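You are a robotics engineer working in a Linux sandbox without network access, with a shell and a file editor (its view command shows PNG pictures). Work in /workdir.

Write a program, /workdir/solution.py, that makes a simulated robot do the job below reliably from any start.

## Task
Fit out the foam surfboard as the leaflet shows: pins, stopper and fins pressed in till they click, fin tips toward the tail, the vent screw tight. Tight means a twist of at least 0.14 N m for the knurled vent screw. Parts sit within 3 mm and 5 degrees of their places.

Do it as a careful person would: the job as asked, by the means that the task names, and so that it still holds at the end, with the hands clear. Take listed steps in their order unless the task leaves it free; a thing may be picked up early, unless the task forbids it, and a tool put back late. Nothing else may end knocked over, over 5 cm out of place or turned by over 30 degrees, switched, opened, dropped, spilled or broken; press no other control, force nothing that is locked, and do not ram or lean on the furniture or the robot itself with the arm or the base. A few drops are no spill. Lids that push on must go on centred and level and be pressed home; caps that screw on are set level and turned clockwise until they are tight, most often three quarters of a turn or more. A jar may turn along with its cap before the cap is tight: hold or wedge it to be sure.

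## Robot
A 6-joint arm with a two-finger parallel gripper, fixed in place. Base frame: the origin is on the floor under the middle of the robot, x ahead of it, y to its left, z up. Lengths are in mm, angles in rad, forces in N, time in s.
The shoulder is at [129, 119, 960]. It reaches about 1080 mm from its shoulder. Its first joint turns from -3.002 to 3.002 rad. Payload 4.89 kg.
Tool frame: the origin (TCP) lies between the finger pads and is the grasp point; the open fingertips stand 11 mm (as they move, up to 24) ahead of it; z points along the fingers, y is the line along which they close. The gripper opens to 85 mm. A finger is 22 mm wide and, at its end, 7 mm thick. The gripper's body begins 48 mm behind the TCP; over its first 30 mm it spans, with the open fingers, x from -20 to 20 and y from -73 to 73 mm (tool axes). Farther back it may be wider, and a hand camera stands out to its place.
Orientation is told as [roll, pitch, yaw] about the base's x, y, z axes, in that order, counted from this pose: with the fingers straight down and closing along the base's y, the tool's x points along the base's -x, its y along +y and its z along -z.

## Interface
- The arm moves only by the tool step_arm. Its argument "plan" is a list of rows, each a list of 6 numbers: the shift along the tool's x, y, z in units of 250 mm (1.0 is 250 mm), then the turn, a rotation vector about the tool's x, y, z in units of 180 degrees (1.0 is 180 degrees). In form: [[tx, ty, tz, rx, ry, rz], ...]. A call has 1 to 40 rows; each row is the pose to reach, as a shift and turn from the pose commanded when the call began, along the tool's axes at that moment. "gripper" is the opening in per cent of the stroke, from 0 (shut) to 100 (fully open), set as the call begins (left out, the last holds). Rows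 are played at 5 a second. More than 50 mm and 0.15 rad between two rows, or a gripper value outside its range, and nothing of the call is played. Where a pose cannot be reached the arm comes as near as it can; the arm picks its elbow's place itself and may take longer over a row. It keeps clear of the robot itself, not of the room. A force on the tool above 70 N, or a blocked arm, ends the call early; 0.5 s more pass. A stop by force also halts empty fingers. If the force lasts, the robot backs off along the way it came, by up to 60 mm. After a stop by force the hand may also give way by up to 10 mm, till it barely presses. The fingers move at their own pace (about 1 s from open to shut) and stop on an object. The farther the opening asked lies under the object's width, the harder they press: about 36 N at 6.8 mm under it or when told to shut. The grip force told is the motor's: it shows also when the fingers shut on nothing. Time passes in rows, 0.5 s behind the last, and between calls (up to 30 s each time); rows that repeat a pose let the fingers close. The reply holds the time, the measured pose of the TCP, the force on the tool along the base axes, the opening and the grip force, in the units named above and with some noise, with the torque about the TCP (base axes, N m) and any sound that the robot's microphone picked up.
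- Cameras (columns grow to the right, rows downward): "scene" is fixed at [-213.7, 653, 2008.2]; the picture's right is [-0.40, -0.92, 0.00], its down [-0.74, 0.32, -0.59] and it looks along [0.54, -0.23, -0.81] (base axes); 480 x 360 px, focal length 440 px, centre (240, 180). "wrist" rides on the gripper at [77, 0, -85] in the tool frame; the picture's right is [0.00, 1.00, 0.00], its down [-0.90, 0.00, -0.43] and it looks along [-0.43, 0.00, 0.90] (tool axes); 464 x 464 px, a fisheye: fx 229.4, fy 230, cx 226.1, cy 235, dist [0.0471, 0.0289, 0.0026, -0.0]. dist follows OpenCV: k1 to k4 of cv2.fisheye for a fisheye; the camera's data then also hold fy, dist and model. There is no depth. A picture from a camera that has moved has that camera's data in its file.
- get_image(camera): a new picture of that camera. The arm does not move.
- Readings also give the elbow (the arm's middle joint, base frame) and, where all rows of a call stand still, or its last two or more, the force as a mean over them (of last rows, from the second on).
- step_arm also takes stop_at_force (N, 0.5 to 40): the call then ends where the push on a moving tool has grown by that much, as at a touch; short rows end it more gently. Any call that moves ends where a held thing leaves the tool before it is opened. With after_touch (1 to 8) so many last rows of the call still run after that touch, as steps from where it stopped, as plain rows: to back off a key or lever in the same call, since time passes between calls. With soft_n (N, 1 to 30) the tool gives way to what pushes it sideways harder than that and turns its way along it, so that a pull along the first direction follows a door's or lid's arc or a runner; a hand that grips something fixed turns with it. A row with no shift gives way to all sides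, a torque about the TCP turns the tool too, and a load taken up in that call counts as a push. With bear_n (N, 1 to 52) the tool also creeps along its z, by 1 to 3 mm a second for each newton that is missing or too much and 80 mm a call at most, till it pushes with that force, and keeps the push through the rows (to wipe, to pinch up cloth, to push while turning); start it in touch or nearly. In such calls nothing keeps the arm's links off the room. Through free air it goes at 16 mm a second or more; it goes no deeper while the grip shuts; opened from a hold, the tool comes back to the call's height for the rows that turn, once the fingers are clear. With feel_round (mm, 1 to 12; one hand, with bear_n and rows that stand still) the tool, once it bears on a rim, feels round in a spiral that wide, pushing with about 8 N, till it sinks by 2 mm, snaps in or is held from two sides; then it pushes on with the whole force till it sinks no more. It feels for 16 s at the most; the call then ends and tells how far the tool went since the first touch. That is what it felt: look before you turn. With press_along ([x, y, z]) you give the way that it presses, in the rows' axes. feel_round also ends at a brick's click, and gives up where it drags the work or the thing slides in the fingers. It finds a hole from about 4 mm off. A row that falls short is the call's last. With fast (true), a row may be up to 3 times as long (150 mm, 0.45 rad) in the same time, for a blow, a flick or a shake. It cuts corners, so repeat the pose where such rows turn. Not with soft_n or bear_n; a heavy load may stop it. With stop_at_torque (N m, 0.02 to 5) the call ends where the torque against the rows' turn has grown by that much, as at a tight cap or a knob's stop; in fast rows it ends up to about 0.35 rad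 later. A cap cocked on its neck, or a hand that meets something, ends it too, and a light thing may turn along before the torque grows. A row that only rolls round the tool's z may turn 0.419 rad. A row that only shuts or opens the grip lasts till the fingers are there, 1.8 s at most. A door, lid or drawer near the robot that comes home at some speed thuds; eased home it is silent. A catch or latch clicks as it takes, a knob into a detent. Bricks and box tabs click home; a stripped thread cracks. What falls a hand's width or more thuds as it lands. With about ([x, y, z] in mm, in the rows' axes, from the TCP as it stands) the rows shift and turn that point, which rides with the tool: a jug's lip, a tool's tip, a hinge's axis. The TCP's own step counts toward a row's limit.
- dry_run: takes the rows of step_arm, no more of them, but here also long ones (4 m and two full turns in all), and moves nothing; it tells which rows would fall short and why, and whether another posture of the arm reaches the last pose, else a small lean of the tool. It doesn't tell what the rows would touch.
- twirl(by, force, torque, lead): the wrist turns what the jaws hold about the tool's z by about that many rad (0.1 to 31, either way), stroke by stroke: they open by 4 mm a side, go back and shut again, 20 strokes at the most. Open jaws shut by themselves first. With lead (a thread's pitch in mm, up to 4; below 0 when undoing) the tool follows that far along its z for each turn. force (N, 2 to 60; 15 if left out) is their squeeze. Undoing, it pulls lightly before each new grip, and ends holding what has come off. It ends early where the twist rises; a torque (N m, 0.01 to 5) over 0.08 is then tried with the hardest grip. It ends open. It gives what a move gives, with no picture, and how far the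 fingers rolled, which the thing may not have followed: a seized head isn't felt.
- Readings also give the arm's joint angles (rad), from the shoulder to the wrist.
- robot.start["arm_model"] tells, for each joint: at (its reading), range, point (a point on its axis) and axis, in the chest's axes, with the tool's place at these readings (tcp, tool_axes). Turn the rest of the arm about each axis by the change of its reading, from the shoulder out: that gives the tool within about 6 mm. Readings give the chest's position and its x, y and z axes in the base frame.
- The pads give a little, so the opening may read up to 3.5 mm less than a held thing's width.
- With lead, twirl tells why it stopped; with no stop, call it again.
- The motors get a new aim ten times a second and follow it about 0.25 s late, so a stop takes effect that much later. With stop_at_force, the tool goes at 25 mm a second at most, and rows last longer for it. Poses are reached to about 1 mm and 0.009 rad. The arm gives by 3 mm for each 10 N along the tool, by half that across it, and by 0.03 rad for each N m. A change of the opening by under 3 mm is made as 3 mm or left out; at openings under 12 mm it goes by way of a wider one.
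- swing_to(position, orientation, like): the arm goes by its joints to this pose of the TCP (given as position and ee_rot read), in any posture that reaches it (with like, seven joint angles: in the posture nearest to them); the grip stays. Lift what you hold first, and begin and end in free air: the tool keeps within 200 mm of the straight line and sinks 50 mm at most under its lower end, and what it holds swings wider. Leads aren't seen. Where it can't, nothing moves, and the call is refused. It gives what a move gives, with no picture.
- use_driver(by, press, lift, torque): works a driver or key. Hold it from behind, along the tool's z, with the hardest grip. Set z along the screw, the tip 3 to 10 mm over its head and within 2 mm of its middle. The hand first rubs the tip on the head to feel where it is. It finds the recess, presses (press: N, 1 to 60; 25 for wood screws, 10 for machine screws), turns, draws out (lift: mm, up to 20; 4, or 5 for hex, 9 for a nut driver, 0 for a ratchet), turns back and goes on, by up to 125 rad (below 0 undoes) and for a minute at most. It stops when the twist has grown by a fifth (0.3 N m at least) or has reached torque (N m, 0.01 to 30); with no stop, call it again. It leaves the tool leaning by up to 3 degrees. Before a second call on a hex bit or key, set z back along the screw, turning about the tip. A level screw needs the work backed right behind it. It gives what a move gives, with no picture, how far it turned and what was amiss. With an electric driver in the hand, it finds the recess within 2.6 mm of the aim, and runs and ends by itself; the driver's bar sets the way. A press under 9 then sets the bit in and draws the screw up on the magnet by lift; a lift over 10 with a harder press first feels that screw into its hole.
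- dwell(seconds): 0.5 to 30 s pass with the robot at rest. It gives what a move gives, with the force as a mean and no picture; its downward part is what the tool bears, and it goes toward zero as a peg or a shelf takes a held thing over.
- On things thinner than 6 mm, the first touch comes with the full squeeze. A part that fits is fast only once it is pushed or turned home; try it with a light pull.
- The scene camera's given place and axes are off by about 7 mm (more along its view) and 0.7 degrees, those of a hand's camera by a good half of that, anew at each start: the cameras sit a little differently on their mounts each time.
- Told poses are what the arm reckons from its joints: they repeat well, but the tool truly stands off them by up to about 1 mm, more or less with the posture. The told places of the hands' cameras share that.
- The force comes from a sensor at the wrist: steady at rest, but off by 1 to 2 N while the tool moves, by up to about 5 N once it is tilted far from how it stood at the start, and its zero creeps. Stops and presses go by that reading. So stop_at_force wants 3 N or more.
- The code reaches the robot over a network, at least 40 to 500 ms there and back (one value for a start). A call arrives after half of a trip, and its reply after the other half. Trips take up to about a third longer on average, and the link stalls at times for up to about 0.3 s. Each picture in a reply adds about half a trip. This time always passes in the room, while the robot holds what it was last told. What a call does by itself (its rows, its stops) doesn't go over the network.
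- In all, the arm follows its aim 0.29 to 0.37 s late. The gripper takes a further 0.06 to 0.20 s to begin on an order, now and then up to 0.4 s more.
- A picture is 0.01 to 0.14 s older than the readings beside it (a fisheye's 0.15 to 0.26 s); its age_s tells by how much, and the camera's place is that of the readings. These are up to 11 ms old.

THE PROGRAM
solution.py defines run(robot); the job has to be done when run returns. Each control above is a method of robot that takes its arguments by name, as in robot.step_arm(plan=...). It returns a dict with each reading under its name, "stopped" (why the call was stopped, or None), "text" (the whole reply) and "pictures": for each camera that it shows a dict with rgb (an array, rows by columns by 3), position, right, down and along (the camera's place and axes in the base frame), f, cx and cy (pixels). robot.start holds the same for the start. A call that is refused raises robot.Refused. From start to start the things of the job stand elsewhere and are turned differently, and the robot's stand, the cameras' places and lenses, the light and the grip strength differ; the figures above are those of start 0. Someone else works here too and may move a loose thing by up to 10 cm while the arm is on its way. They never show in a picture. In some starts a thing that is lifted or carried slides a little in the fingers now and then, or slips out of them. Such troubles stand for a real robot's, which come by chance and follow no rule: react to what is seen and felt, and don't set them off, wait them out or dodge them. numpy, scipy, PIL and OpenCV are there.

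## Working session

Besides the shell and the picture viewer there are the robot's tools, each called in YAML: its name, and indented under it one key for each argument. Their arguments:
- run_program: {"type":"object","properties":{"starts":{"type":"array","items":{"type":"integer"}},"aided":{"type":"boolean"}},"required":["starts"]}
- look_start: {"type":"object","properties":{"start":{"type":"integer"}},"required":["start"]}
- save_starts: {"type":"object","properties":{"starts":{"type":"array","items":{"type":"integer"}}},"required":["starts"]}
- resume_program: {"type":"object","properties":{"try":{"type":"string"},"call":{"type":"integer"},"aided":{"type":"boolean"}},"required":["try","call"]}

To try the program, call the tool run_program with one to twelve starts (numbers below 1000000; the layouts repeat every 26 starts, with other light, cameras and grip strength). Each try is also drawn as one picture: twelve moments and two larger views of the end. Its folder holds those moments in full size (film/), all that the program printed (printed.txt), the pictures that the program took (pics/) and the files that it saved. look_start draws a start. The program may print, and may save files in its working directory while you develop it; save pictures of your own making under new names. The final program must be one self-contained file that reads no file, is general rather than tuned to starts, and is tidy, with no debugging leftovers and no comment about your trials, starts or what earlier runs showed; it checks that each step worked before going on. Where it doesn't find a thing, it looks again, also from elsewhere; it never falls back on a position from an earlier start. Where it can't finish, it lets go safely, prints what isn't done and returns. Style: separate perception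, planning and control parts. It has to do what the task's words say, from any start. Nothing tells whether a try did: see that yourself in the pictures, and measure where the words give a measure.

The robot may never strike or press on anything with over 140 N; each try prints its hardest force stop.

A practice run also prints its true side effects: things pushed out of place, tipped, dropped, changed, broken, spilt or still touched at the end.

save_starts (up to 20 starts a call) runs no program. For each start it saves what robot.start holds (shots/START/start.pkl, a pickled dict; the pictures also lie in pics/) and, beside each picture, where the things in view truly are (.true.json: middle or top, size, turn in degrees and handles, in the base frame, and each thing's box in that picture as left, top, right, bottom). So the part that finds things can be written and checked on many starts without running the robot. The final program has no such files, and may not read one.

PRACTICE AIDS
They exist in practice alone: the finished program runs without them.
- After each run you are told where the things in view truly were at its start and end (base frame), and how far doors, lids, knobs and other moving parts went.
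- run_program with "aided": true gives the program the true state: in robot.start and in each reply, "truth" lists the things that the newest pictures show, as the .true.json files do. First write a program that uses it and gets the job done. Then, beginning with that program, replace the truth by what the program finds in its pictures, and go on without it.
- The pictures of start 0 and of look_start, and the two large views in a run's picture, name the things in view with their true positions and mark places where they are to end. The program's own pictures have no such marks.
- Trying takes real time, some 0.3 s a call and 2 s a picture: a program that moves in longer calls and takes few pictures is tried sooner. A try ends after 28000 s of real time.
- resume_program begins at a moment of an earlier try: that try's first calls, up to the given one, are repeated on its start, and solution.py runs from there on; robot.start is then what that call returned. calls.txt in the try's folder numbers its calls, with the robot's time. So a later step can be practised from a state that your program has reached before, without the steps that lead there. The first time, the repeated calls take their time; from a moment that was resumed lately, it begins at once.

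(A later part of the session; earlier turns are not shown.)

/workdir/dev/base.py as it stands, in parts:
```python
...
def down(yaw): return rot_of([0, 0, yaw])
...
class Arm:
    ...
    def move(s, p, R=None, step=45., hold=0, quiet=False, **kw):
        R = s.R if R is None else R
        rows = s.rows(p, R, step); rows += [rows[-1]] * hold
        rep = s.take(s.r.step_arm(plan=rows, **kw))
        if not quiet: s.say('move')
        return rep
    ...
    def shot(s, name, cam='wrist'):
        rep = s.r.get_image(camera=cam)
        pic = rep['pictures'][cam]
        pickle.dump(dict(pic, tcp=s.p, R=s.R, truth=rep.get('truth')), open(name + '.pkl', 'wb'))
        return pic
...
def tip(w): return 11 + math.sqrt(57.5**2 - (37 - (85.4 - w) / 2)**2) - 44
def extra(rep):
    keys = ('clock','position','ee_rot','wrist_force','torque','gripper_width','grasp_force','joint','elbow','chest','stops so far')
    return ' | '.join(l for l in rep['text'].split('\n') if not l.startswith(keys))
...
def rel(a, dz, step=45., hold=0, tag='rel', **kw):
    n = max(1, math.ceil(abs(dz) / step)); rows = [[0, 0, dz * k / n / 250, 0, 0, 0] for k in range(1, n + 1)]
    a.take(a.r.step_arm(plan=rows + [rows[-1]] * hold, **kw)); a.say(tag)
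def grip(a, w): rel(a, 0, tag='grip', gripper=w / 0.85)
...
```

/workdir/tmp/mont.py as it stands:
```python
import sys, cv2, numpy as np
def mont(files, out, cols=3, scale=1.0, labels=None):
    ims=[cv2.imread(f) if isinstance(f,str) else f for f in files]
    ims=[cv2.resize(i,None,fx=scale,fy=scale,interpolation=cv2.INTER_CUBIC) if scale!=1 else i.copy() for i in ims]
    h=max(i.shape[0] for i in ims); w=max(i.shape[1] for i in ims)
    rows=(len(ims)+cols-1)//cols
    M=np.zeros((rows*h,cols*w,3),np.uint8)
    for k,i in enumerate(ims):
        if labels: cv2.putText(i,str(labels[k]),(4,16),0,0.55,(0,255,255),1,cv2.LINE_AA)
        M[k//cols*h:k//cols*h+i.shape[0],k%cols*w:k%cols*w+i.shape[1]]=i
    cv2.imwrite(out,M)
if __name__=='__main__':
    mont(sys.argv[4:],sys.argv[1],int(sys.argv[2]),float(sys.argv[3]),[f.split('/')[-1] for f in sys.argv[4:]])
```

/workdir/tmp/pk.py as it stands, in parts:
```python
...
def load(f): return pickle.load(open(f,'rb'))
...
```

resume_program:
  try: "runs/008_start4"
  call: 176
  aided: true

```text
start 4: the program ran to its end; ended at 514 s after 113 calls; force stops 6, the hardest at 78 N; side effects: none; picture: runs/009_start4/film.png
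truly, at the start (base frame, mm): fin box middle [672.0, 62.0, 752.0], turned -78.0 degrees; fin box middle [660.0, 168.0, 752.0], turned -90.0 degrees; fin box middle [655.0, 258.0, 752.0], turned -89.0 degrees; push pin middle [641.0, -395.0, 765.0], turned -90.0 degrees; push pin middle [641.0, -455.0, 765.0], turned -90.0 degrees; push pin middle [691.0, -395.0, 765.0], turned -90.0 degrees; push pin middle [691.0, -455.0, 765.0], turned -90.0 degrees; push pin middle [741.0, -395.0, 765.0], turned -90.0 degrees; push pin middle [741.0, -455.0, 765.0], turned -90.0 degrees; knurled vent screw middle [796.0, -395.0, 769.0], turned -90.0 degrees; leash stopper middle [796.0, -455.0, 768.0], turned -90.0 degrees; centre fin middle [821.0, 250.0, 810.0], turned -90.0 degrees; side fin middle [821.0, 190.0, 805.0], turned -90.0 degrees; side fin middle [821.0, 130.0, 805.0], turned -90.0 degrees
truly, at the end (base frame, mm): fin box middle [672.0, 62.0, 752.0], turned -78.0 degrees; fin box middle [692.0, -131.0, 826.0], turned -90.0 degrees; fin box middle [811.0, -8.0, 826.0], turned -90.0 degrees; push pin middle [627.0, -130.0, 840.0], turned -90.0 degrees; push pin middle [755.0, -130.0, 840.0], turned -90.0 degrees; push pin middle [747.0, -8.0, 835.0], turned -90.0 degrees; push pin middle [875.0, -8.0, 835.0], turned -90.0 degrees; push pin middle [747.0, -252.0, 830.0], turned -90.0 degrees; push pin middle [875.0, -252.0, 830.0], turned -90.0 degrees; knurled vent screw middle [846.0, -130.0, 832.0], turned 11.0 degrees; leash stopper middle [651.0, -210.0, 830.0], turned -90.0 degrees; centre fin middle [679.0, -131.0, 892.0], turned -90.0 degrees; side fin middle [821.0, 190.0, 805.0], turned -90.0 degrees; side fin middle [801.0, -8.0, 881.0], turned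 -90.0 degrees
F [-0.5, -0.1, -1.0] T [0.02, -0.07, 0.02] w 6.0 32.7 
rel 468.6 [811.3, -7.4, 913.2] F [0.6, -0.8, 0.9] T [0.04, -0.03, -0.01] w 6.0 32.5 
rel 469.6 [811.5, -7.1, 910.1] F [1.1, 0.0, -1.0] T [0.0, -0.04, 0.01] w 6.0 33.2 
rel 470.6 [811.5, -7.3, 906.8] F [-0.2, -0.3, -0.4] T [0.05, -0.07, 0.01] w 6.0 32.5 
rel 471.7 [811.5, -7.2, 903.7] F [-0.3, -0.2, -1.1] T [0.04, -0.05, 0.01] w 6.0 32.6 
rel 472.7 [811.7, -7.3, 901.3] F [0.3, -0.5, 0.9] T [0.04, 0.01, 0.01] w 6.0 33.2 
rel 473.7 [811.7, -7.3, 901.2] F [-0.5, -0.3, 5.8] T [0.06, 0.06, 0.01] w 6.0 32.3 
rel 474.7 [811.6, -7.4, 901.1] F [-1.1, 0.4, 11.6] T [0.05, 0.11, 0.01] w 6.0 32.3 
rel 475.8 [811.8, -8.0, 900.2] F [0.5, 0.5, 15.7] T [0.05, 0.04, 0.02] w 6.0 33.1 heard: snap
grip 478.0 [811.7, -8.0, 900.2] F [-0.1, 0.2, -0.5] T [-0.02, 0.01, 0.01] w 24.8 0.1 mean force: [0.18, 0.25, -0.21]
rel 479.4 [811.4, -7.1, 991.9] F [-0.3, -0.3, -1.3] T [0.04, -0.02, 0.0] w 24.8 0.1 
(array([811.,  -8., 826.]), 0.0, 0)
settled 1 486.9 [831.9, 249.9, 824.4] F [0.2, -0.3, -0.4] T [0.06, 0.05, 0.01] w 24.8 0.0 
grip 488.7 [831.9, 250.0, 824.2] F [0.1, -0.5, -0.4] T [0.08, 0.03, 0.01] w 6.4 33.1 mean force: [0.15, -0.19, -0.43]
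rel 490.6 [831.8, 249.7, 848.6] F [0.2, -0.3, -1.6] T [0.06, 0.03, 0.01] w 6.4 33.7 
settled 3 500.0 [691.3, -129.8, 918.7] F [-0.1, -0.6, -1.1] T [0.07, -0.01, 0.01] w 6.4 32.7 
rel 501.2 [691.7, -129.8, 915.5] F [0.2, -0.5, -0.9] T [0.07, 0.04, 0.0] w 6.4 32.7 
rel 502.2 [691.5, -129.8, 914.1] F [-0.5, -0.5, 2.7] T [0.08, -0.06, 0.02] w 6.4 33.1 
rel 503.3 [690.9, -130.0, 912.6] F [-2.3, -0.4, 6.2] T [0.1, -0.03, 0.02] w 6.4 32.4 
rel 504.4 [689.7, -130.3, 911.5] F [-5.3, -0.1, 10.2] T [0.1, -0.01, 0.03] w 6.4 33.2 
rel 505.4 [690.3, -129.9, 910.3] F [-5.8, -1.1, 13.4] T [0.09, 0.01, 0.0] w 6.4 32.5 
rel 506.4 [690.6, -130.0, 910.3] F [-5.3, -0.3, 19.5] T [0.14, 0.09, 0.0] w 6.4 32.5 
rel 507.4 [690.8, -130.1, 910.2] F [-6.6, 0.3, 25.6] T [0.14, 0.13, 0.0] w 6.4 32.8 
rel 508.4 [691.0, -130.7, 910.0] F [-5.6, 0.8, 31.9] T [0.21, 0.13, 0.02] w 6.4 32.8 
rel 509.5 [691.3, -130.4, 909.4] F [-5.9, 0.7, 36.6] T [0.16, 0.07, 0.03] w 6.4 33.2 
grip 511.7 [691.4, -130.3, 909.6] F [0.2, -0.8, -0.3] T [0.12, 0.05, 0.01] w 24.8 0.1 mean force: [0.31, -0.67, -0.26]
rel 513.1 [691.1, -130.2, 991.3] F [-0.1, -0.5, -1.0] T [0.09, 0.01, 0.02] w 24.8 0.0 
(array([ 692., -131.,  826.]), 0.0, 0)
   TRUE [([679.0, -131.0, 892.0], -90.0, 11), ([821.0, 190.0, 805.0], -90.0, 0), ([801.0, -8.0, 881.0], -90.0, 0)]
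```

```bash
cd /workdir; cat $(ls -d runs/* | tail -1)/printed.txt | head -38 | cut -c1-420
```

```text
settled 3 249.2 [795.7, -394.8, 793.2] F [0.0, -0.6, -0.2] T [0.1, 0.02, 0.01] w 47.2 0.0 
grip 250.8 [795.7, -394.9, 793.5] F [-0.2, -0.5, -0.1] T [0.1, 0.0, 0.0] w 27.6 33.9 mean force: [-0.06, -0.5, 0.01]
settled 3 259.2 [845.5, -129.4, 871.2] F [0.1, -0.2, -0.9] T [0.04, 0.02, 0.0] w 27.6 33.5 
rel 261.0 [845.2, -130.1, 866.5] F [0.1, -0.8, 0.1] T [0.08, 0.02, 0.02] w 27.6 33.7 stopped in row 5: the force on the tool changed by as much as was asked; 
(array([ 846., -130.,  842.]), 0.0, 0)
twirl 305.4 [846.4, -130.2, 863.0] F [0.2, -0.3, -0.4] T [0.06, 0.02, 0.0] w 41.2 0.2 mean force: [0.24, -0.4, -0.27] | fingers rolled: 12.008 | strokes: 5
(array([ 846., -130.,  838.]), 0.5934119456780721, 0) [-0.014, -0.007, -2.569]
twirl 358.5 [845.9, -129.9, 861.3] F [0.4, 0.1, -0.4] T [-0.02, 0.05, 0.01] w 40.8 0.3 mean force: [0.13, 0.03, -0.43] | fingers rolled: 12.008 | strokes: 5
(array([ 846., -130.,  835.]), 1.1868238913561442, 0) [-0.012, 0.003, -1.993]
twirl 411.8 [845.8, -129.9, 859.2] F [-0.5, -0.4, -0.3] T [0.06, -0.06, 0.01] w 40.8 0.3 mean force: [-0.39, -0.34, -0.18] | fingers rolled: 12.008 | strokes: 5
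(array([ 846., -130.,  832.]), 1.7627825445142729, 0) [0.001, 0.016, -1.428]
rel 413.2 [845.5, -130.8, 909.3] F [-0.1, -0.5, -0.7] T [0.09, 0.0, -0.01] w 40.8 0.0 
settled 3 423.7 [795.7, -455.0, 793.1] F [-0.3, 0.1, 0.0] T [-0.01, -0.05, 0.02] w 46.8 0.2 
grip 425.3 [795.7, -455.0, 793.2] F [0.1, -0.2, -0.1] T [0.04, 0.01, 0.02] w 29.6 33.3 mean force: [-0.03, -0.1, -0.05]
settled 3 433.6 [650.6, -210.1, 872.9] F [0.4, -0.1, -0.8] T [0.02, 0.07, 0.0] w 29.6 33.8 
rel 434.9 [650.5, -210.2, 870.2] F [-0.2, -0.3, -0.6] T [0.05, -0.01, 0.01] w 29.6 34.3 
rel 435.9 [650.3, -210.2, 867.2] F [-0.4, -0.6, 0.0] T [0.1, -0.05, 0.0] w 29.6 34.0 
rel 436.9 [650.6, -210.0, 864.0] F [-0.1, -0.3, -0.2] T [0.05, -0.01, 0.02] w 29.6 34.0 
rel 437.9 [650.6, -210.1, 861.2] F [0.3, -0.2, -0.1] T [0.04, 0.04, 0.02] w 29.6 33.8 
rel 439.0 [650.4, -210.1, 858.4] F [-0.4, -0.1, -0.1] T [0.02, -0.05, 0.0] w 29.6 34.0 
rel 440.0 [650.7, -210.5, 856.3] F [-0.8, 0.1, 2.8] T [0.01, -0.06, 0.02] w 29.6 33.7 
rel 441.0 [650.7, -210.5, 856.2] F [-1.6, 0.6, 8.7] T [0.06, 0.01, 0.02] w 29.6 33.6 
rel 442.1 [650.8, -210.6, 856.1] F [-3.1, 1.7, 15.7] T [0.06, 0.05, 0.02] w 29.6 34.2 
rel 443.1 [650.5, -210.0, 855.2] F [-5.9, 4.1, 21.5] T [-0.01, 0.1, 0.01] w 29.6 33.2 heard: snap
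grip 445.3 [650.5, -210.0, 855.2] F [0.0, -0.5, -0.1] T [0.07, 0.0, 0.02] w 45.2 0.1 mean force: [-0.06, -0.26, 0.07]
rel 446.6 [650.4, -209.7, 896.2] F [0.1, 0.0, -0.3] T [0.01, 0.01, 0.0] w 45.2 0.1 
(array([ 651., -210.,  830.]), 0.0, 0)
settled 1 454.7 [831.8, 130.1, 824.6] F [0.0, -0.1, -0.1] T [0.03, -0.01, 0.02] w 25.2 0.1 
grip 456.5 [831.8, 129.6, 824.0] F [0.0, -0.2, 0.1] T [0.05, 0.01, 0.02] w 6.0 32.7 mean force: [-0.04, -0.18, -0.15]
rel 458.3 [832.2, 129.6, 849.4] F [0.3, -0.4, -1.4] T [0.05, 0.06, -0.01] w 6.0 32.5 
settled 3 466.4 [811.2, -7.3, 919.0] F [0.0, 0.0, -1.2] T [0.02, -0.01, 0.01] w 6.0 32.7 
rel 467.6 [811.1, -7.0, 915.7] F [-0.5, -0.1, -1.0] T [0.02, -0.07, 0.02] w 6.0 32.7 
rel 468.6 [811.3, -7.4, 913.2] F [0.6, -0.8, 0.9] T [0.04, -0.03, -0.01] w 6.0 32.5 
rel 469.6 [811.5, -7.1, 910.1] F [1.1, 0.0, -1.0] T [0.0, -0.04, 0.01] w 6.0 33.2 
rel 470.6 [811.5, -7.3, 906.8] F [-0.2, -0.3, -0.4] T [0.05, -0.07, 0.01] w 6.0 32.5 
rel 471.7 [811.5, -7.2, 903.7] F [-0.3, -0.2, -1.1] T [0.04, -0.05, 0.01] w 6.0 32.6 
rel 472.7 [811.7, -7.3, 901.3] F [0.3, -0.5, 0.9] T [0.04, 0.01, 0.01] w 6.0 33.2 
rel 473.7 [811.7, -7.3, 901.2] F [-0.5, -0.3, 5.8] T [0.06, 0.06, 0.01] w 6.0 32.3 
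```

```bash
cd /workdir
cd tmp; python3 -c "
from mont import *; from pk import *
n=['vent_held','vent_over','stop_held','fin_above120','fin_at120','fin_held120','fin_over0','fin_in0']
P=[load('../runs/009_start4/%s.pkl'%c) for c in n]
mont([gam(bgr(p)[::-1,::-1].copy(),.8) for p in P],'m1.png',4,1,n)
"
```

```text
(no output)
```

View /workdir/tmp/m1.png

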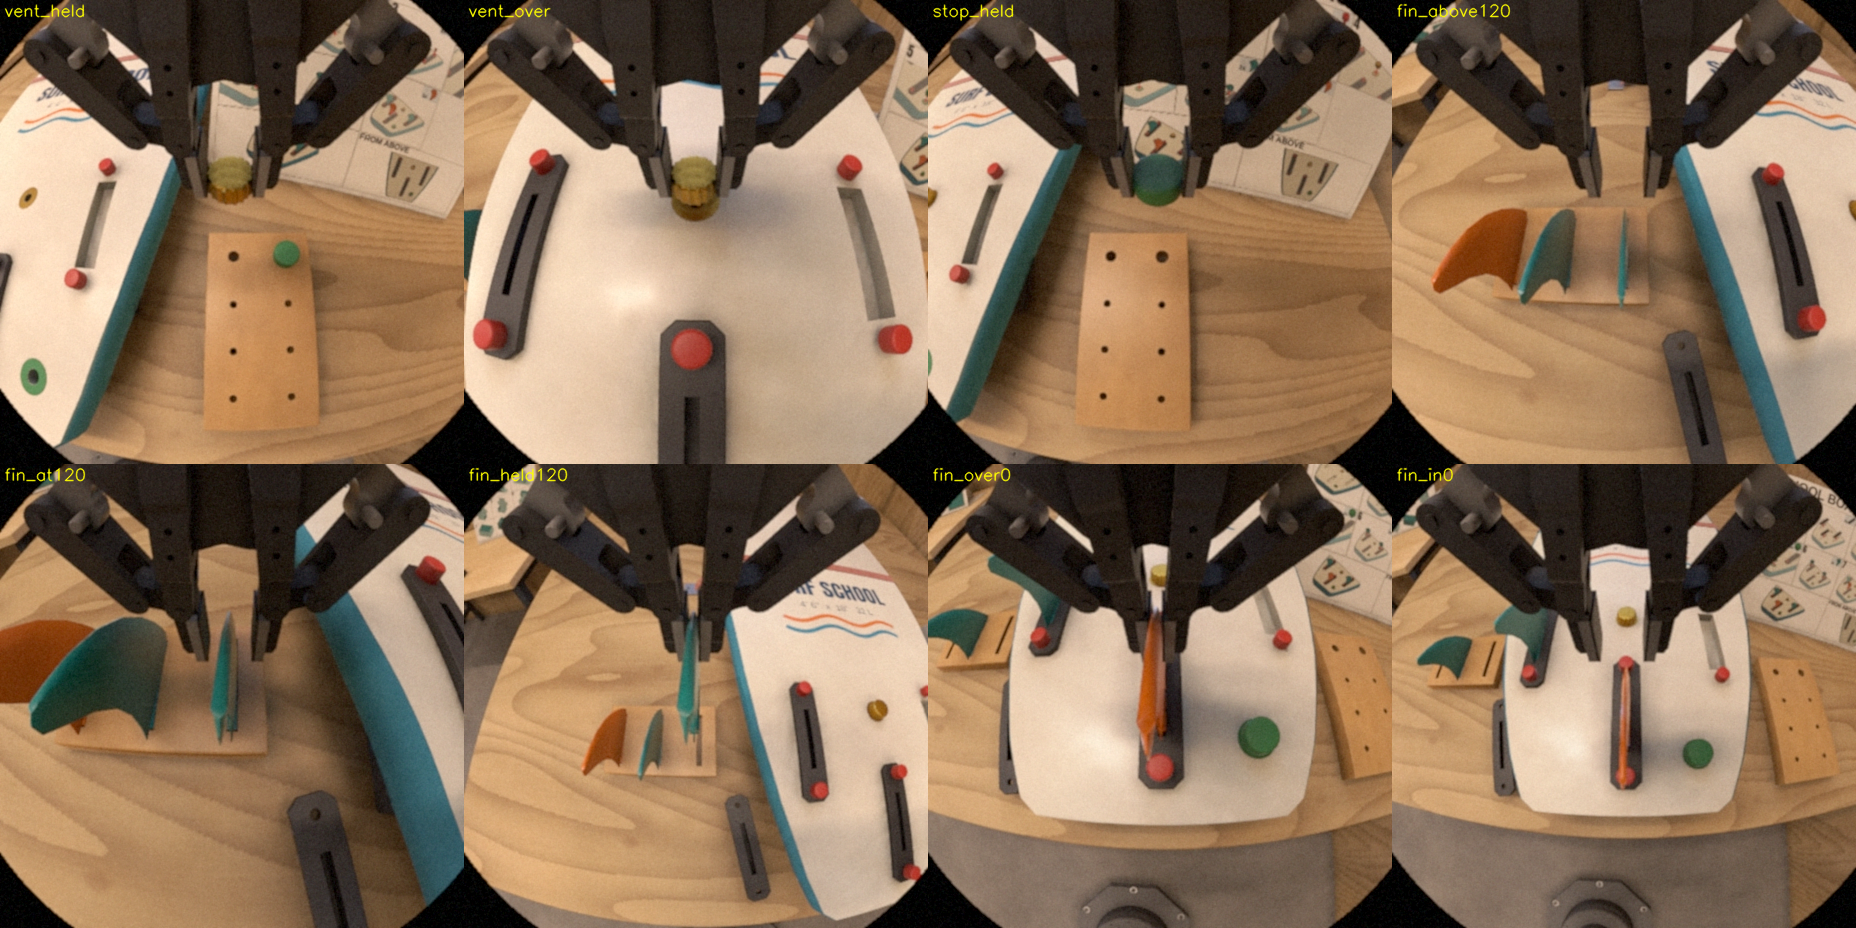

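```bash
cd /workdir; cat > dev/e2.py <<'E'
def run(robot):
    a = Arm(robot); Arm.say = lambda s, tag='': None
    T = robot.start['truth']
    f=[x for x in T if x['name']=='centre fin'][0]; Y=math.radians(f['yaw']+90); B=Rot.from_euler('z',Y).as_matrix()
    O=np.array([*f['centre'][:2],830])-B@[130,380,0]
    W=lambda u,v,z: np.array([*(O+B@[u,v,0])[:2],z])
    R=down(Y)
    def cur(name,near):
        c=[x for x in a.rep['truth'] if name in x['name']]
        x=min(c,key=lambda x:np.linalg.norm(np.array(x['centre'])-near)); return np.array(x['centre']),math.radians(x['yaw']+90),x['tilt']
    def look(): a.rep['truth']=robot.get_image(camera='wrist')['truth']
    def go(p,R,**k): a.move(p,R,quiet=True,**k)
    jobs=[('box',x['centre'],t,755,34,8,950,0) for x,t in zip(sorted([x for x in T if 'box' in x['name']],key=lambda x:-(np.array(x['centre'])-O)@B[:,1])[:2],[(0,0),(120,122)])]
    jobs+=[('pin',W(u,v,765),t,769.5,18,32.5,930,0) for (u,v),t in zip([(-50,-265),(-50,-325),(0,-265),(0,-325),(50,-265),(50,-325)],[(-64,0),(64,0),(56,122),(184,122),(56,-122),(184,-122)])]
    jobs+=[('stopper',W(105,-325,768),(-40,-80),770,30,19,930,0),('vent',W(105,-265,769),(155,0),770,28,17,930,0)]
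    jobs+=[('side fin',W(130,260,805),(120,122),800,7,64,1010,10),('centre fin',W(130,380,810),(0,0),800,7,64,1010,10)]
    go([*a.p[:2],1100],a.R)
    for n,(name,c,t,z,w,h,H,du) in enumerate(jobs):
        c=np.array(c,float); go([*a.p[:2],max(H,a.p[2])],a.R); go([*c[:2],max(H,a.p[2])],R,gripper=(w+16)/.85)
        go([*c[:2],900 if du else 830],R); look()
        for i in range(3):
            c2,yaw,_=cur(name,c); Rg=down(yaw) if name=='box' else R
            if np.linalg.norm(c2-c)>4: print(n,name,'MOVED',i,(c2-c)@B,a.rep['clock']); go([*a.p[:2],830],a.R); go([*c2[:2],830],Rg)
            c=c2; g=np.array([*(c+B@[du,0,0])[:2],z+tip(w)]); go(g,Rg)
        grip(a,0); off0=a.R.T@(cur(name,c)[0]-a.p); log=[]; bad=False
        def chk(tag):
            nonlocal bad
            q,_,tilt=cur(name,a.p+a.R@off0); d=a.R.T@(q-a.p)-off0
            if (np.abs(d).max()>1.3 or tilt>2 or 'heard' in a.rep['text'] or a.rep['stopped']):
                log.append(f"{tag} t={a.rep['clock']} d={d.round(1)} tilt={tilt} w={a.rep['gripper_width']} at={((q-O)@B).round()} {extra(a.rep)[:90]}"); bad=True
        P=W(*t,830)
        go([*a.p[:2],a.p[2]+30],Rg); chk('lift'); go([*a.p[:2],H],Rg); chk('up'); p0=a.p.copy()
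        for k in (1,2): go(p0+(np.array([*P[:2],H])-p0)*k/2,R); chk('carry%d'%k)
        for k in range(3): go(P+[0,0,h+(18 if name=='box' else 0)-(8 if name=='box' else 0)+tip(w)],R)
        chk('over')
        if log:
            print(n,name,'\n   '.join(log[:1]+log[1:][-2:])); a.shot('bad%d'%n)
        rel(a,0,hold=12,bear_n=8 if name in('box','vent') else 24); txt=extra(a.rep)
        grip(a,w+14); rel(a,-40); q,_,tilt=cur(name,P)
        print(n,name,((q-P)@B).round(1),tilt,'snap' if 'snap' in txt else '',end='; ')
E
cat dev/base.py dev/e2.py > solution.py
```

```text
(no output)
```

run_program:
  starts: [0,1,2,3,5,6]
  aided: true

```text
start 0: the program ran to its end; ended at 309 s after 218 calls; force stops 0; side effects: none; picture: runs/010_start0/film.png
truly, at the start (base frame, mm): fin box middle [391.0, 549.0, 752.0], turned -36.0 degrees; fin box middle [336.0, 595.0, 752.0], turned -50.0 degrees; fin box middle [276.0, 650.0, 752.0], turned -42.0 degrees; push pin middle [732.0, 174.0, 765.0], turned -45.0 degrees; push pin middle [775.0, 132.0, 765.0], turned -45.0 degrees; push pin middle [768.0, 210.0, 765.0], turned -45.0 degrees; push pin middle [810.0, 167.0, 765.0], turned -45.0 degrees; push pin middle [803.0, 245.0, 765.0], turned -45.0 degrees; push pin middle [846.0, 203.0, 765.0], turned -45.0 degrees; knurled vent screw middle [842.0, 284.0, 769.0], turned -45.0 degrees; leash stopper middle [884.0, 241.0, 768.0], turned -45.0 degrees; centre fin middle [403.0, 757.0, 810.0], turned -45.0 degrees; side fin middle [446.0, 715.0, 805.0], turned -45.0 degrees; side fin middle [488.0, 673.0, 805.0], turned -45.0 degrees
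truly, at the end (base frame, mm): fin box middle [391.0, 549.0, 752.0], turned -36.0 degrees; fin box middle [579.0, 568.0, 826.0], turned -45.0 degrees; fin box middle [580.0, 397.0, 826.0], turned -45.0 degrees; push pin middle [535.0, 352.0, 835.0], turned -45.0 degrees; push pin middle [626.0, 442.0, 835.0], turned -45.0 degrees; push pin middle [534.0, 523.0, 835.0], turned -45.0 degrees; push pin middle [624.0, 613.0, 835.0], turned -22.0 degrees; push pin middle [706.0, 350.0, 830.0], turned -45.0 degrees; push pin middle [801.0, 446.0, 844.0], turned -49.0 degrees; knurled vent screw middle [690.0, 507.0, 842.0], turned -46.0 degrees; leash stopper middle [609.0, 312.0, 830.0], turned -45.0 degrees; centre fin middle [572.0, 389.0, 892.0], turned -45.0 degrees; side fin middle [446.0, 715.0, 805.0], turned -45.0 degrees; side fin middle [572.0, 561.0, 881.0], turned -45.0 degrees
0 box [ 0.6  0.3 -4. ] 0 ; 1 box [ 0.8 -0.1 -4. ] 0 ; 2 pin [1.  0.3 5. ] 0 snap; 3 pin [ 0.9 -0.4  5. ] 0 snap; 4 pin [ 1.2 -0.1  5. ] 0 snap; 5 pin [ 0.4 -0.1  5. ] 0 snap; 6 pin [ 0.5 -0.   0. ] 0 snap; 7 pin [ 7.5  0.7 14. ] 26 ; 8 stopper [ 1.  -0.3  0. ] 0 snap; 9 vent [ 1.2  0.3 12. ] 0 ; 10 side fin [-9.1 -0.1 51. ] 0 snap; 11 centre fin carry2 t=298.9 d=[-0.7  0.   3.3] tilt=5 w=6.0 at=[ -8.   0. 163.] 
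   over t=302.3 d=[-0.3 -0.2  2.7] tilt=3 w=6.0 at=[-10.   1.  69.] 
11 centre fin [-10.7   0.3  62. ] 11 ;

start 1: the program ran to its end; ended at 315 s after 218 calls; force stops 0; side effects: none; picture: runs/010_start1/film.png
truly, at the start (base frame, mm): fin box middle [414.0, 519.0, 752.0], turned -47.0 degrees; fin box middle [357.0, 568.0, 752.0], turned -42.0 degrees; fin box middle [288.0, 648.0, 752.0], turned -53.0 degrees; push pin middle [732.0, 174.0, 765.0], turned -45.0 degrees; push pin middle [775.0, 132.0, 765.0], turned -45.0 degrees; push pin middle [768.0, 210.0, 765.0], turned -45.0 degrees; push pin middle [810.0, 167.0, 765.0], turned -45.0 degrees; push pin middle [803.0, 245.0, 765.0], turned -45.0 degrees; push pin middle [846.0, 203.0, 765.0], turned -45.0 degrees; knurled vent screw middle [842.0, 284.0, 769.0], turned -45.0 degrees; leash stopper middle [884.0, 241.0, 768.0], turned -45.0 degrees; centre fin middle [403.0, 757.0, 810.0], turned -45.0 degrees; side fin middle [446.0, 715.0, 805.0], turned -45.0 degrees; side fin middle [488.0, 673.0, 805.0], turned -45.0 degrees
truly, at the end (base frame, mm): fin box middle [414.0, 519.0, 752.0], turned -47.0 degrees; fin box middle [579.0, 568.0, 826.0], turned -45.0 degrees; fin box middle [581.0, 397.0, 826.0], turned -45.0 degrees; push pin middle [535.0, 352.0, 835.0], turned -46.0 degrees; push pin middle [626.0, 442.0, 835.0], turned -45.0 degrees; push pin middle [534.0, 523.0, 835.0], turned -45.0 degrees; push pin middle [624.0, 613.0, 835.0], turned -45.0 degrees; push pin middle [706.0, 350.0, 830.0], turned -45.0 degrees; push pin middle [797.0, 441.0, 830.0], turned -44.0 degrees; knurled vent screw middle [690.0, 507.0, 842.0], turned -44.0 degrees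; leash stopper middle [609.0, 312.0, 830.0], turned -46.0 degrees; centre fin middle [572.0, 388.0, 890.0], turned -45.0 degrees; side fin middle [446.0, 715.0, 805.0], turned -45.0 degrees; side fin middle [572.0, 561.0, 881.0], turned -45.0 degrees
0 box [ 1.3 -0.4 -4. ] 0 ; 1 box [ 0.8 -0.1 -4. ] 0 ; 2 pin [1.  0.3 5. ] 0 snap; 3 pin [ 0.9 -0.4  5. ] 0 snap; 4 pin [ 1.2 -0.1  5. ] 0 snap; 5 pin [ 0.4 -0.1  5. ] 0 snap; 6 pin [ 0.5 -0.   0. ] 1 snap; 7 pin [ 1.2 -0.   0. ] 0 snap; 8 stopper [ 1.  -0.3  0. ] 0 snap; 9 vent [ 1.2  0.3 12. ] 0 ; 10 side fin [-9.1 -0.1 51. ] 0 snap; 11 centre fin carry2 t=304.3 d=[-0.1  0.7  2.8] tilt=3 w=5.9 at=[-10.   1. 163.] 
   over t=307.8 d=[0.2 0.4 2.6] tilt=3 w=5.9 at=[-9.  0. 71.] 
11 centre fin [-11.4  -0.4  60. ] 15 ;

start 2: the program ran to its end; ended at 295 s after 220 calls; force stops 1, the hardest at 70 N; side effects: grom fin centre is still touched; picture: runs/010_start2/film.png
truly, at the start (base frame, mm): fin box middle [613.0, -130.0, 752.0], turned -93.0 degrees; fin box middle [549.0, -30.0, 752.0], turned -97.0 degrees; fin box middle [554.0, 51.0, 752.0], turned -82.0 degrees; push pin middle [541.0, -595.0, 765.0], turned -90.0 degrees; push pin middle [541.0, -655.0, 765.0], turned -90.0 degrees; push pin middle [591.0, -595.0, 765.0], turned -90.0 degrees; push pin middle [591.0, -655.0, 765.0], turned -90.0 degrees; push pin middle [641.0, -595.0, 765.0], turned -90.0 degrees; push pin middle [641.0, -655.0, 765.0], turned -90.0 degrees; knurled vent screw middle [696.0, -595.0, 769.0], turned -90.0 degrees; leash stopper middle [696.0, -655.0, 768.0], turned -90.0 degrees; centre fin middle [721.0, 50.0, 810.0], turned -90.0 degrees; side fin middle [721.0, -10.0, 805.0], turned -90.0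 degrees; side fin middle [721.0, -70.0, 805.0], turned -90.0 degrees
truly, at the end (base frame, mm): fin box middle [613.0, -130.0, 752.0], turned -93.0 degrees; fin box middle [711.0, -208.0, 826.0], turned -90.0 degrees; fin box middle [591.0, -330.0, 826.0], turned -90.0 degrees; push pin middle [527.0, -330.0, 835.0], turned -90.0 degrees; push pin middle [647.0, -208.0, 836.0], turned -90.0 degrees; push pin middle [647.0, -452.0, 830.0], turned -90.0 degrees; push pin middle [775.0, -452.0, 830.0], turned -90.0 degrees; knurled vent screw middle [746.0, -330.0, 842.0], turned -89.0 degrees; leash stopper middle [551.0, -410.0, 830.0], turned -90.0 degrees; centre fin middle [597.0, -325.0, 904.0], turned -90.0 degrees; side fin middle [721.0, -10.0, 805.0], turned -90.0 degrees; side fin middle [704.0, -211.0, 885.0], turned -90.0 degrees
0 box carry1 t=15.6 d=[-0.9  0.1  2.1] tilt=0 w=33.9 at=[-18. 190.  91.] 
   carry2 t=17.4 d=[-0.5  0.8  1.9] tilt=0 w=33.9 at=[ 0.  1. 92.] 
   over t=20.4 d=[-0.3  0.7  2.2] tilt=0 w=33.9 at=[ 0.  1. 13.] 
0 box [ 0.  0. -4.] 0 ; 1 box [ 0.  0. -4.] 0 ; 2 pin [0. 0. 5.] 0 snap; 3 pin [0. 0. 5.] 0 snap; 4 pin [0. 0. 5.] 0 snap; 5 pin [0. 0. 5.] 0 snap; 6 pin [0. 0. 0.] 0 snap; 7 pin [0. 0. 0.] 0 snap; 8 stopper [0. 0. 0.] 0 snap; 9 vent [ 0.  0. 12.] 0 ; 10 side fin lift t=255.9 d=[-2.4 -1.1 27.3] tilt=17 w=4.8 at=[133. 260. -22.] 
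   carry2 t=259.9 d=[-2.9 -0.6 27.5] tilt=17 w=4.8 at=[114. 122. 133.] 
   over t=263.1 d=[-1.2 -0.7 15.1] tilt=17 w=5.8 at=[114. 123.  54.] 
10 side fin [-6.  0. 55.] 17 ; 11 centre fin lift t=279.7 d=[-4.1  0.2 27.3] tilt=18 w=5.8 at=[134. 381. -17.] 
   carry2 t=284.7 d=[-5.7 -3.6 35.6] tilt=22 w=4.8 at=[ -4.  -3. 131.] 
   over t=288.0 d=[-5.7 -0.1  7.4] tilt=19 w=6.1 at=[-1. -3. 76.] 
11 centre fin [ 6.  5. 74.] 14 ;

start 3: the program ran to its end; ended at 296 s after 218 calls; force stops 0; side effects: none; picture: runs/010_start3/film.png
truly, at the start (base frame, mm): fin box middle [417.0, 512.0, 752.0], turned -26.0 degrees; fin box middle [342.0, 579.0, 752.0], turned -49.0 degrees; fin box middle [255.0, 664.0, 752.0], turned -42.0 degrees; push pin middle [733.0, 174.0, 765.0], turned -45.0 degrees; push pin middle [775.0, 132.0, 765.0], turned -45.0 degrees; push pin middle [768.0, 209.0, 765.0], turned -45.0 degrees; push pin middle [810.0, 167.0, 765.0], turned -45.0 degrees; push pin middle [803.0, 245.0, 765.0], turned -45.0 degrees; push pin middle [846.0, 202.0, 765.0], turned -45.0 degrees; knurled vent screw middle [842.0, 284.0, 769.0], turned -45.0 degrees; leash stopper middle [885.0, 241.0, 768.0], turned -45.0 degrees; centre fin middle [404.0, 757.0, 810.0], turned -45.0 degrees; side fin middle [446.0, 715.0, 805.0], turned -45.0 degrees; side fin middle [489.0, 672.0, 805.0], turned -45.0 degrees
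truly, at the end (base frame, mm): fin box middle [417.0, 512.0, 752.0], turned -26.0 degrees; fin box middle [579.0, 568.0, 826.0], turned -45.0 degrees; fin box middle [581.0, 397.0, 826.0], turned -45.0 degrees; push pin middle [535.0, 351.0, 835.0], turned -45.0 degrees; push pin middle [626.0, 442.0, 835.0], turned -45.0 degrees; push pin middle [534.0, 523.0, 835.0], turned -45.0 degrees; push pin middle [706.0, 350.0, 830.0], turned -44.0 degrees; push pin middle [797.0, 441.0, 830.0], turned -45.0 degrees; knurled vent screw middle [690.0, 506.0, 842.0], turned -47.0 degrees; leash stopper middle [609.0, 312.0, 830.0], turned -45.0 degrees; centre fin middle [572.0, 388.0, 890.0], turned -45.0 degrees; side fin middle [446.0, 715.0, 805.0], turned -45.0 degrees; side fin middle [572.0, 561.0, 881.0], turned -45.0 degrees
0 box [ 0.6  0.3 -4. ] 0 ; 1 box [ 0.1  0.6 -4. ] 0 ; 2 pin [-0.5  0.3  5. ] 0 snap; 3 pin [0.2 0.3 5. ] 0 snap; 4 pin [0.5 0.6 5. ] 0 snap; 5 pin [-0.3  0.6  5. ] 0 snap; 6 pin [-0.2  0.7  0. ] 0 snap; 7 pin [0.4 0.7 0. ] 0 snap; 8 stopper [0.3 0.4 0. ] 0 snap; 9 vent [-0.3  0.3 12. ] 0 ; 10 side fin [-9.8  0.6 51. ] 0 snap; 11 centre fin carry2 t=286.1 d=[-0.2  0.5  5. ] tilt=4 w=5.9 at=[-11.   0. 161.] 
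   over t=289.9 d=[0.2 0.4 4.9] tilt=4 w=5.9 at=[-11.   0.  69.] 
11 centre fin [-12.1   0.3  60. ] 15 ;

start 5: the program ran to its end; ended at 322 s after 223 calls; force stops 8, the hardest at 96 N; side effects: none; picture: runs/010_start5/film.png
truly, at the start (base frame, mm): fin box middle [648.0, 69.0, 752.0], turned -81.0 degrees; fin box middle [660.0, 162.0, 752.0], turned -108.0 degrees; fin box middle [665.0, 246.0, 752.0], turned -85.0 degrees; push pin middle [641.0, -395.0, 765.0], turned -90.0 degrees; push pin middle [641.0, -455.0, 765.0], turned -90.0 degrees; push pin middle [691.0, -395.0, 765.0], turned -90.0 degrees; push pin middle [691.0, -455.0, 765.0], turned -90.0 degrees; push pin middle [741.0, -395.0, 765.0], turned -90.0 degrees; push pin middle [741.0, -455.0, 765.0], turned -90.0 degrees; knurled vent screw middle [796.0, -395.0, 769.0], turned -90.0 degrees; leash stopper middle [796.0, -455.0, 768.0], turned -90.0 degrees; centre fin middle [821.0, 250.0, 810.0], turned -90.0 degrees; side fin middle [821.0, 190.0, 805.0], turned -90.0 degrees; side fin middle [821.0, 130.0, 805.0], turned -90.0 degrees
truly, at the end (base frame, mm): fin box middle [648.0, 69.0, 752.0], turned -81.0 degrees; fin box middle [641.0, 254.0, 752.0], turned -114.0 degrees; fin box middle [691.0, -130.0, 826.0], turned -90.0 degrees; push pin middle [641.0, -395.0, 765.0], turned -90.0 degrees; push pin middle [755.0, -130.0, 835.0], turned -90.0 degrees; push pin middle [747.0, -8.0, 830.0], turned -90.0 degrees; push pin middle [875.0, -8.0, 830.0], turned -90.0 degrees; push pin middle [747.0, -252.0, 830.0], turned -90.0 degrees; knurled vent screw middle [846.0, -130.0, 842.0], turned -89.0 degrees; leash stopper middle [651.0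, -210.0, 830.0], turned -91.0 degrees; centre fin middle [683.0, -130.0, 890.0], turned -90.0 degrees; side fin middle [821.0, 190.0, 805.0], turned -90.0 degrees; side fin middle [801.0, -8.0, 881.0], turned -90.0 degrees
0 box [ 0.  0. -4.] 0 ; 1 box MOVED 1 [-12. -93.   0.] 33.4
1 box lift t=41.4 d=[-1.7 -2.4 30. ] tilt=0 w=0.0 at=[-43. 199. -78.] 
   carry2 t=45.2 d=[ 114.2 -125.6   77.8] tilt=0 w=0.0 at=[ 0.  0. -4.] 
   over t=48.5 d=[ 113.7 -126.2   -2.1] tilt=0 w=0.0 at=[ 0.  0. -4.] 
1 box [-120. -122.   -4.] 0 ; 2 pin lift t=70.7 d=[-12.3   2.2  91.2] tilt=0 w=0.0 at=[ -50. -265.  -65.] 
   carry2 t=74.8 d=[-195.9   62.1  147.4] tilt=0 w=0.0 at=[ -50. -325.  -65.] 
   over t=77.9 d=[-195.4   62.   103.9] tilt=0 w=0.0 at=[ -50. -325.  -65.] 
2 pin [  14. -265.  -65.] 0 ; 3 pin [0. 0. 5.] 1 snap; 4 pin [0. 0. 0.] 0 snap; 5 pin [0. 0. 0.] 0 snap; 6 pin [0. 0. 0.] 0 snap; 7 pin [0. 0. 0.] 0 snap; 8 stopper carry2 t=230.4 d=[0.2 0.  2.6] tilt=0 w=28.8 at=[-41. -80.  72.] 
   over t=233.7 d=[-0.2  0.2  2.6] tilt=0 w=28.8 at=[-40. -80.  14.] 
8 stopper [0. 0. 0.] 0 snap; 9 vent [ 0.  0. 12.] 0 ; 10 side fin [-10.   0.  51.] 0 snap; 11 centre fin up t=307.0 d=[ 0.4 -0.5  6. ] tilt=1 w=5.9 at=[130. 380. 160.] 
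   carry2 t=311.0 d=[-1.3 -0.6 12.6] tilt=18 w=5.9 at=[ -9.   0. 154.] 
   over t=314.4 d=[-0.4 -0.2 12.4] tilt=18 w=5.9 at=[-9.  0. 62.] 
11 centre fin [-8.  0. 60.] 16 ;

start 6: the program ran to its end; ended at 336 s after 220 calls; force stops 0; side effects: none; picture: runs/010_start6/film.png
truly, at the start (base frame, mm): fin box middle [486.0, 445.0, 752.0], turned -44.0 degrees; fin box middle [357.0, 421.0, 752.0], turned -52.0 degrees; fin box middle [276.0, 492.0, 752.0], turned -13.0 degrees; push pin middle [733.0, 33.0, 765.0], turned -45.0 degrees; push pin middle [775.0, -10.0, 765.0], turned -45.0 degrees; push pin middle [768.0, 68.0, 765.0], turned -45.0 degrees; push pin middle [810.0, 25.0, 765.0], turned -45.0 degrees; push pin middle [846.0, 61.0, 765.0], turned -45.0 degrees; leash stopper middle [885.0, 100.0, 768.0], turned -45.0 degrees; centre fin middle [404.0, 616.0, 810.0], turned -45.0 degrees; side fin middle [446.0, 573.0, 805.0], turned -45.0 degrees; side fin middle [489.0, 531.0, 805.0], turned -45.0 degrees
truly, at the end (base frame, mm): fin box middle [486.0, 445.0, 752.0], turned -44.0 degrees; fin box middle [580.0, 426.0, 826.0], turned -45.0 degrees; fin box middle [581.0, 255.0, 826.0], turned -45.0 degrees; push pin middle [535.0, 210.0, 835.0], turned -45.0 degrees; push pin middle [626.0, 301.0, 835.0], turned -45.0 degrees; push pin middle [534.0, 381.0, 835.0], turned -45.0 degrees; push pin middle [706.0, 209.0, 830.0], turned -45.0 degrees; knurled vent screw middle [690.0, 365.0, 842.0], turned -47.0 degrees; leash stopper middle [609.0, 170.0, 830.0], turned -45.0 degrees; centre fin middle [571.0, 248.0, 892.0], turned -45.0 degrees; side fin middle [446.0, 573.0, 805.0], turned -45.0 degrees;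 side fin middle [572.0, 419.0, 881.0], turned -45.0 degrees
0 box [-0.1 -0.4 -4. ] 0 ; 1 box [ 0.1 -0.8 -4. ] 0 ; 2 pin [-0.5  0.3  5. ] 0 snap; 3 pin [0.2 0.3 5. ] 0 snap; 4 pin [-0.2 -0.1  5. ] 1 snap; 5 pin over t=163.1 d=[-0.3 -1.6  0.7] tilt=0 w=17.6 at=[184. 120.  27.] 
5 pin [-0.3  0.6  5. ] 1 snap; 6 pin [-0.2  0.7  0. ] 0 snap; 7 pin [-0.3 -0.   0. ] 0 snap; 8 stopper [-0.4 -0.3  0. ] 0 snap; 9 vent [-0.3  0.3 12. ] 0 ; 10 side fin up t=293.4 d=[-0.2 -0.2  4.8] tilt=1 w=6.1 at=[129. 259. 156.] 
   carry2 t=295.9 d=[0.1 0.6 4.3] tilt=1 w=6.1 at=[110. 123. 157.] 
   over t=299.7 d=[-0.3 -0.2  4.8] tilt=1 w=6.1 at=[110. 121.  65.] 
10 side fin [-10.5  -0.1  51. ] 0 snap; 11 centre fin carry2 t=324.3 d=[0.9 0.6 6.7] tilt=11 w=6.1 at=[-11.  -0. 158.] 
   over t=328.1 d=[0.5 0.  6.1] tilt=10 w=6.1 at=[-12.  -1.  67.] 
11 centre fin [-12.1   1.7  62. ] 11 ;
```

```bash
cd /workdir
python3 - <<'E'
s=open('dev/e2.py').read()
s=s.replace("800,7,64,1010,10","800,7,64,1040,10")
s=s.replace("go([*a.p[:2],a.p[2]+30],Rg); chk('lift');","rel(a,-10,step=3); chk('lift0 F%s'%a.rep['wrist_force']); rel(a,-15,step=3); chk('lift');")
s=s.replace("c2,yaw,_=cur(name,c);","c2,yaw,_=cur(name,c,True);")
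s=s.replace("def cur(name,near):\n        c=[x for x in a.rep['truth'] if name in x['name']]","def cur(name,near,pick=False):\n        c=[x for x in a.rep['truth'] if name in x['name'] and not (pick and name=='box' and (np.array(x['centre'])-O)@B[:,1]<255)] or [x for x in a.rep['truth'] if name in x['name']]")
s=s.replace("""        print(n,name,((q-P)@B).round(1),tilt,'snap' if 'snap' in txt else '',end='; ')""","""        if 'snap' not in txt and name not in ('box','vent'): print(n,name,'NO SNAP',((q-P)@B).round(1),tilt)""")
s=s.replace("log[:1]+log[1:][-2:]","log[:1]+log[1:][-1:]").replace("np.abs(d).max()>1.3","np.abs(d).max()>1.7")
open('dev/e2.py','w').write(s)
E
cat dev/base.py dev/e2.py > solution.py
```

```text
(no output)
```

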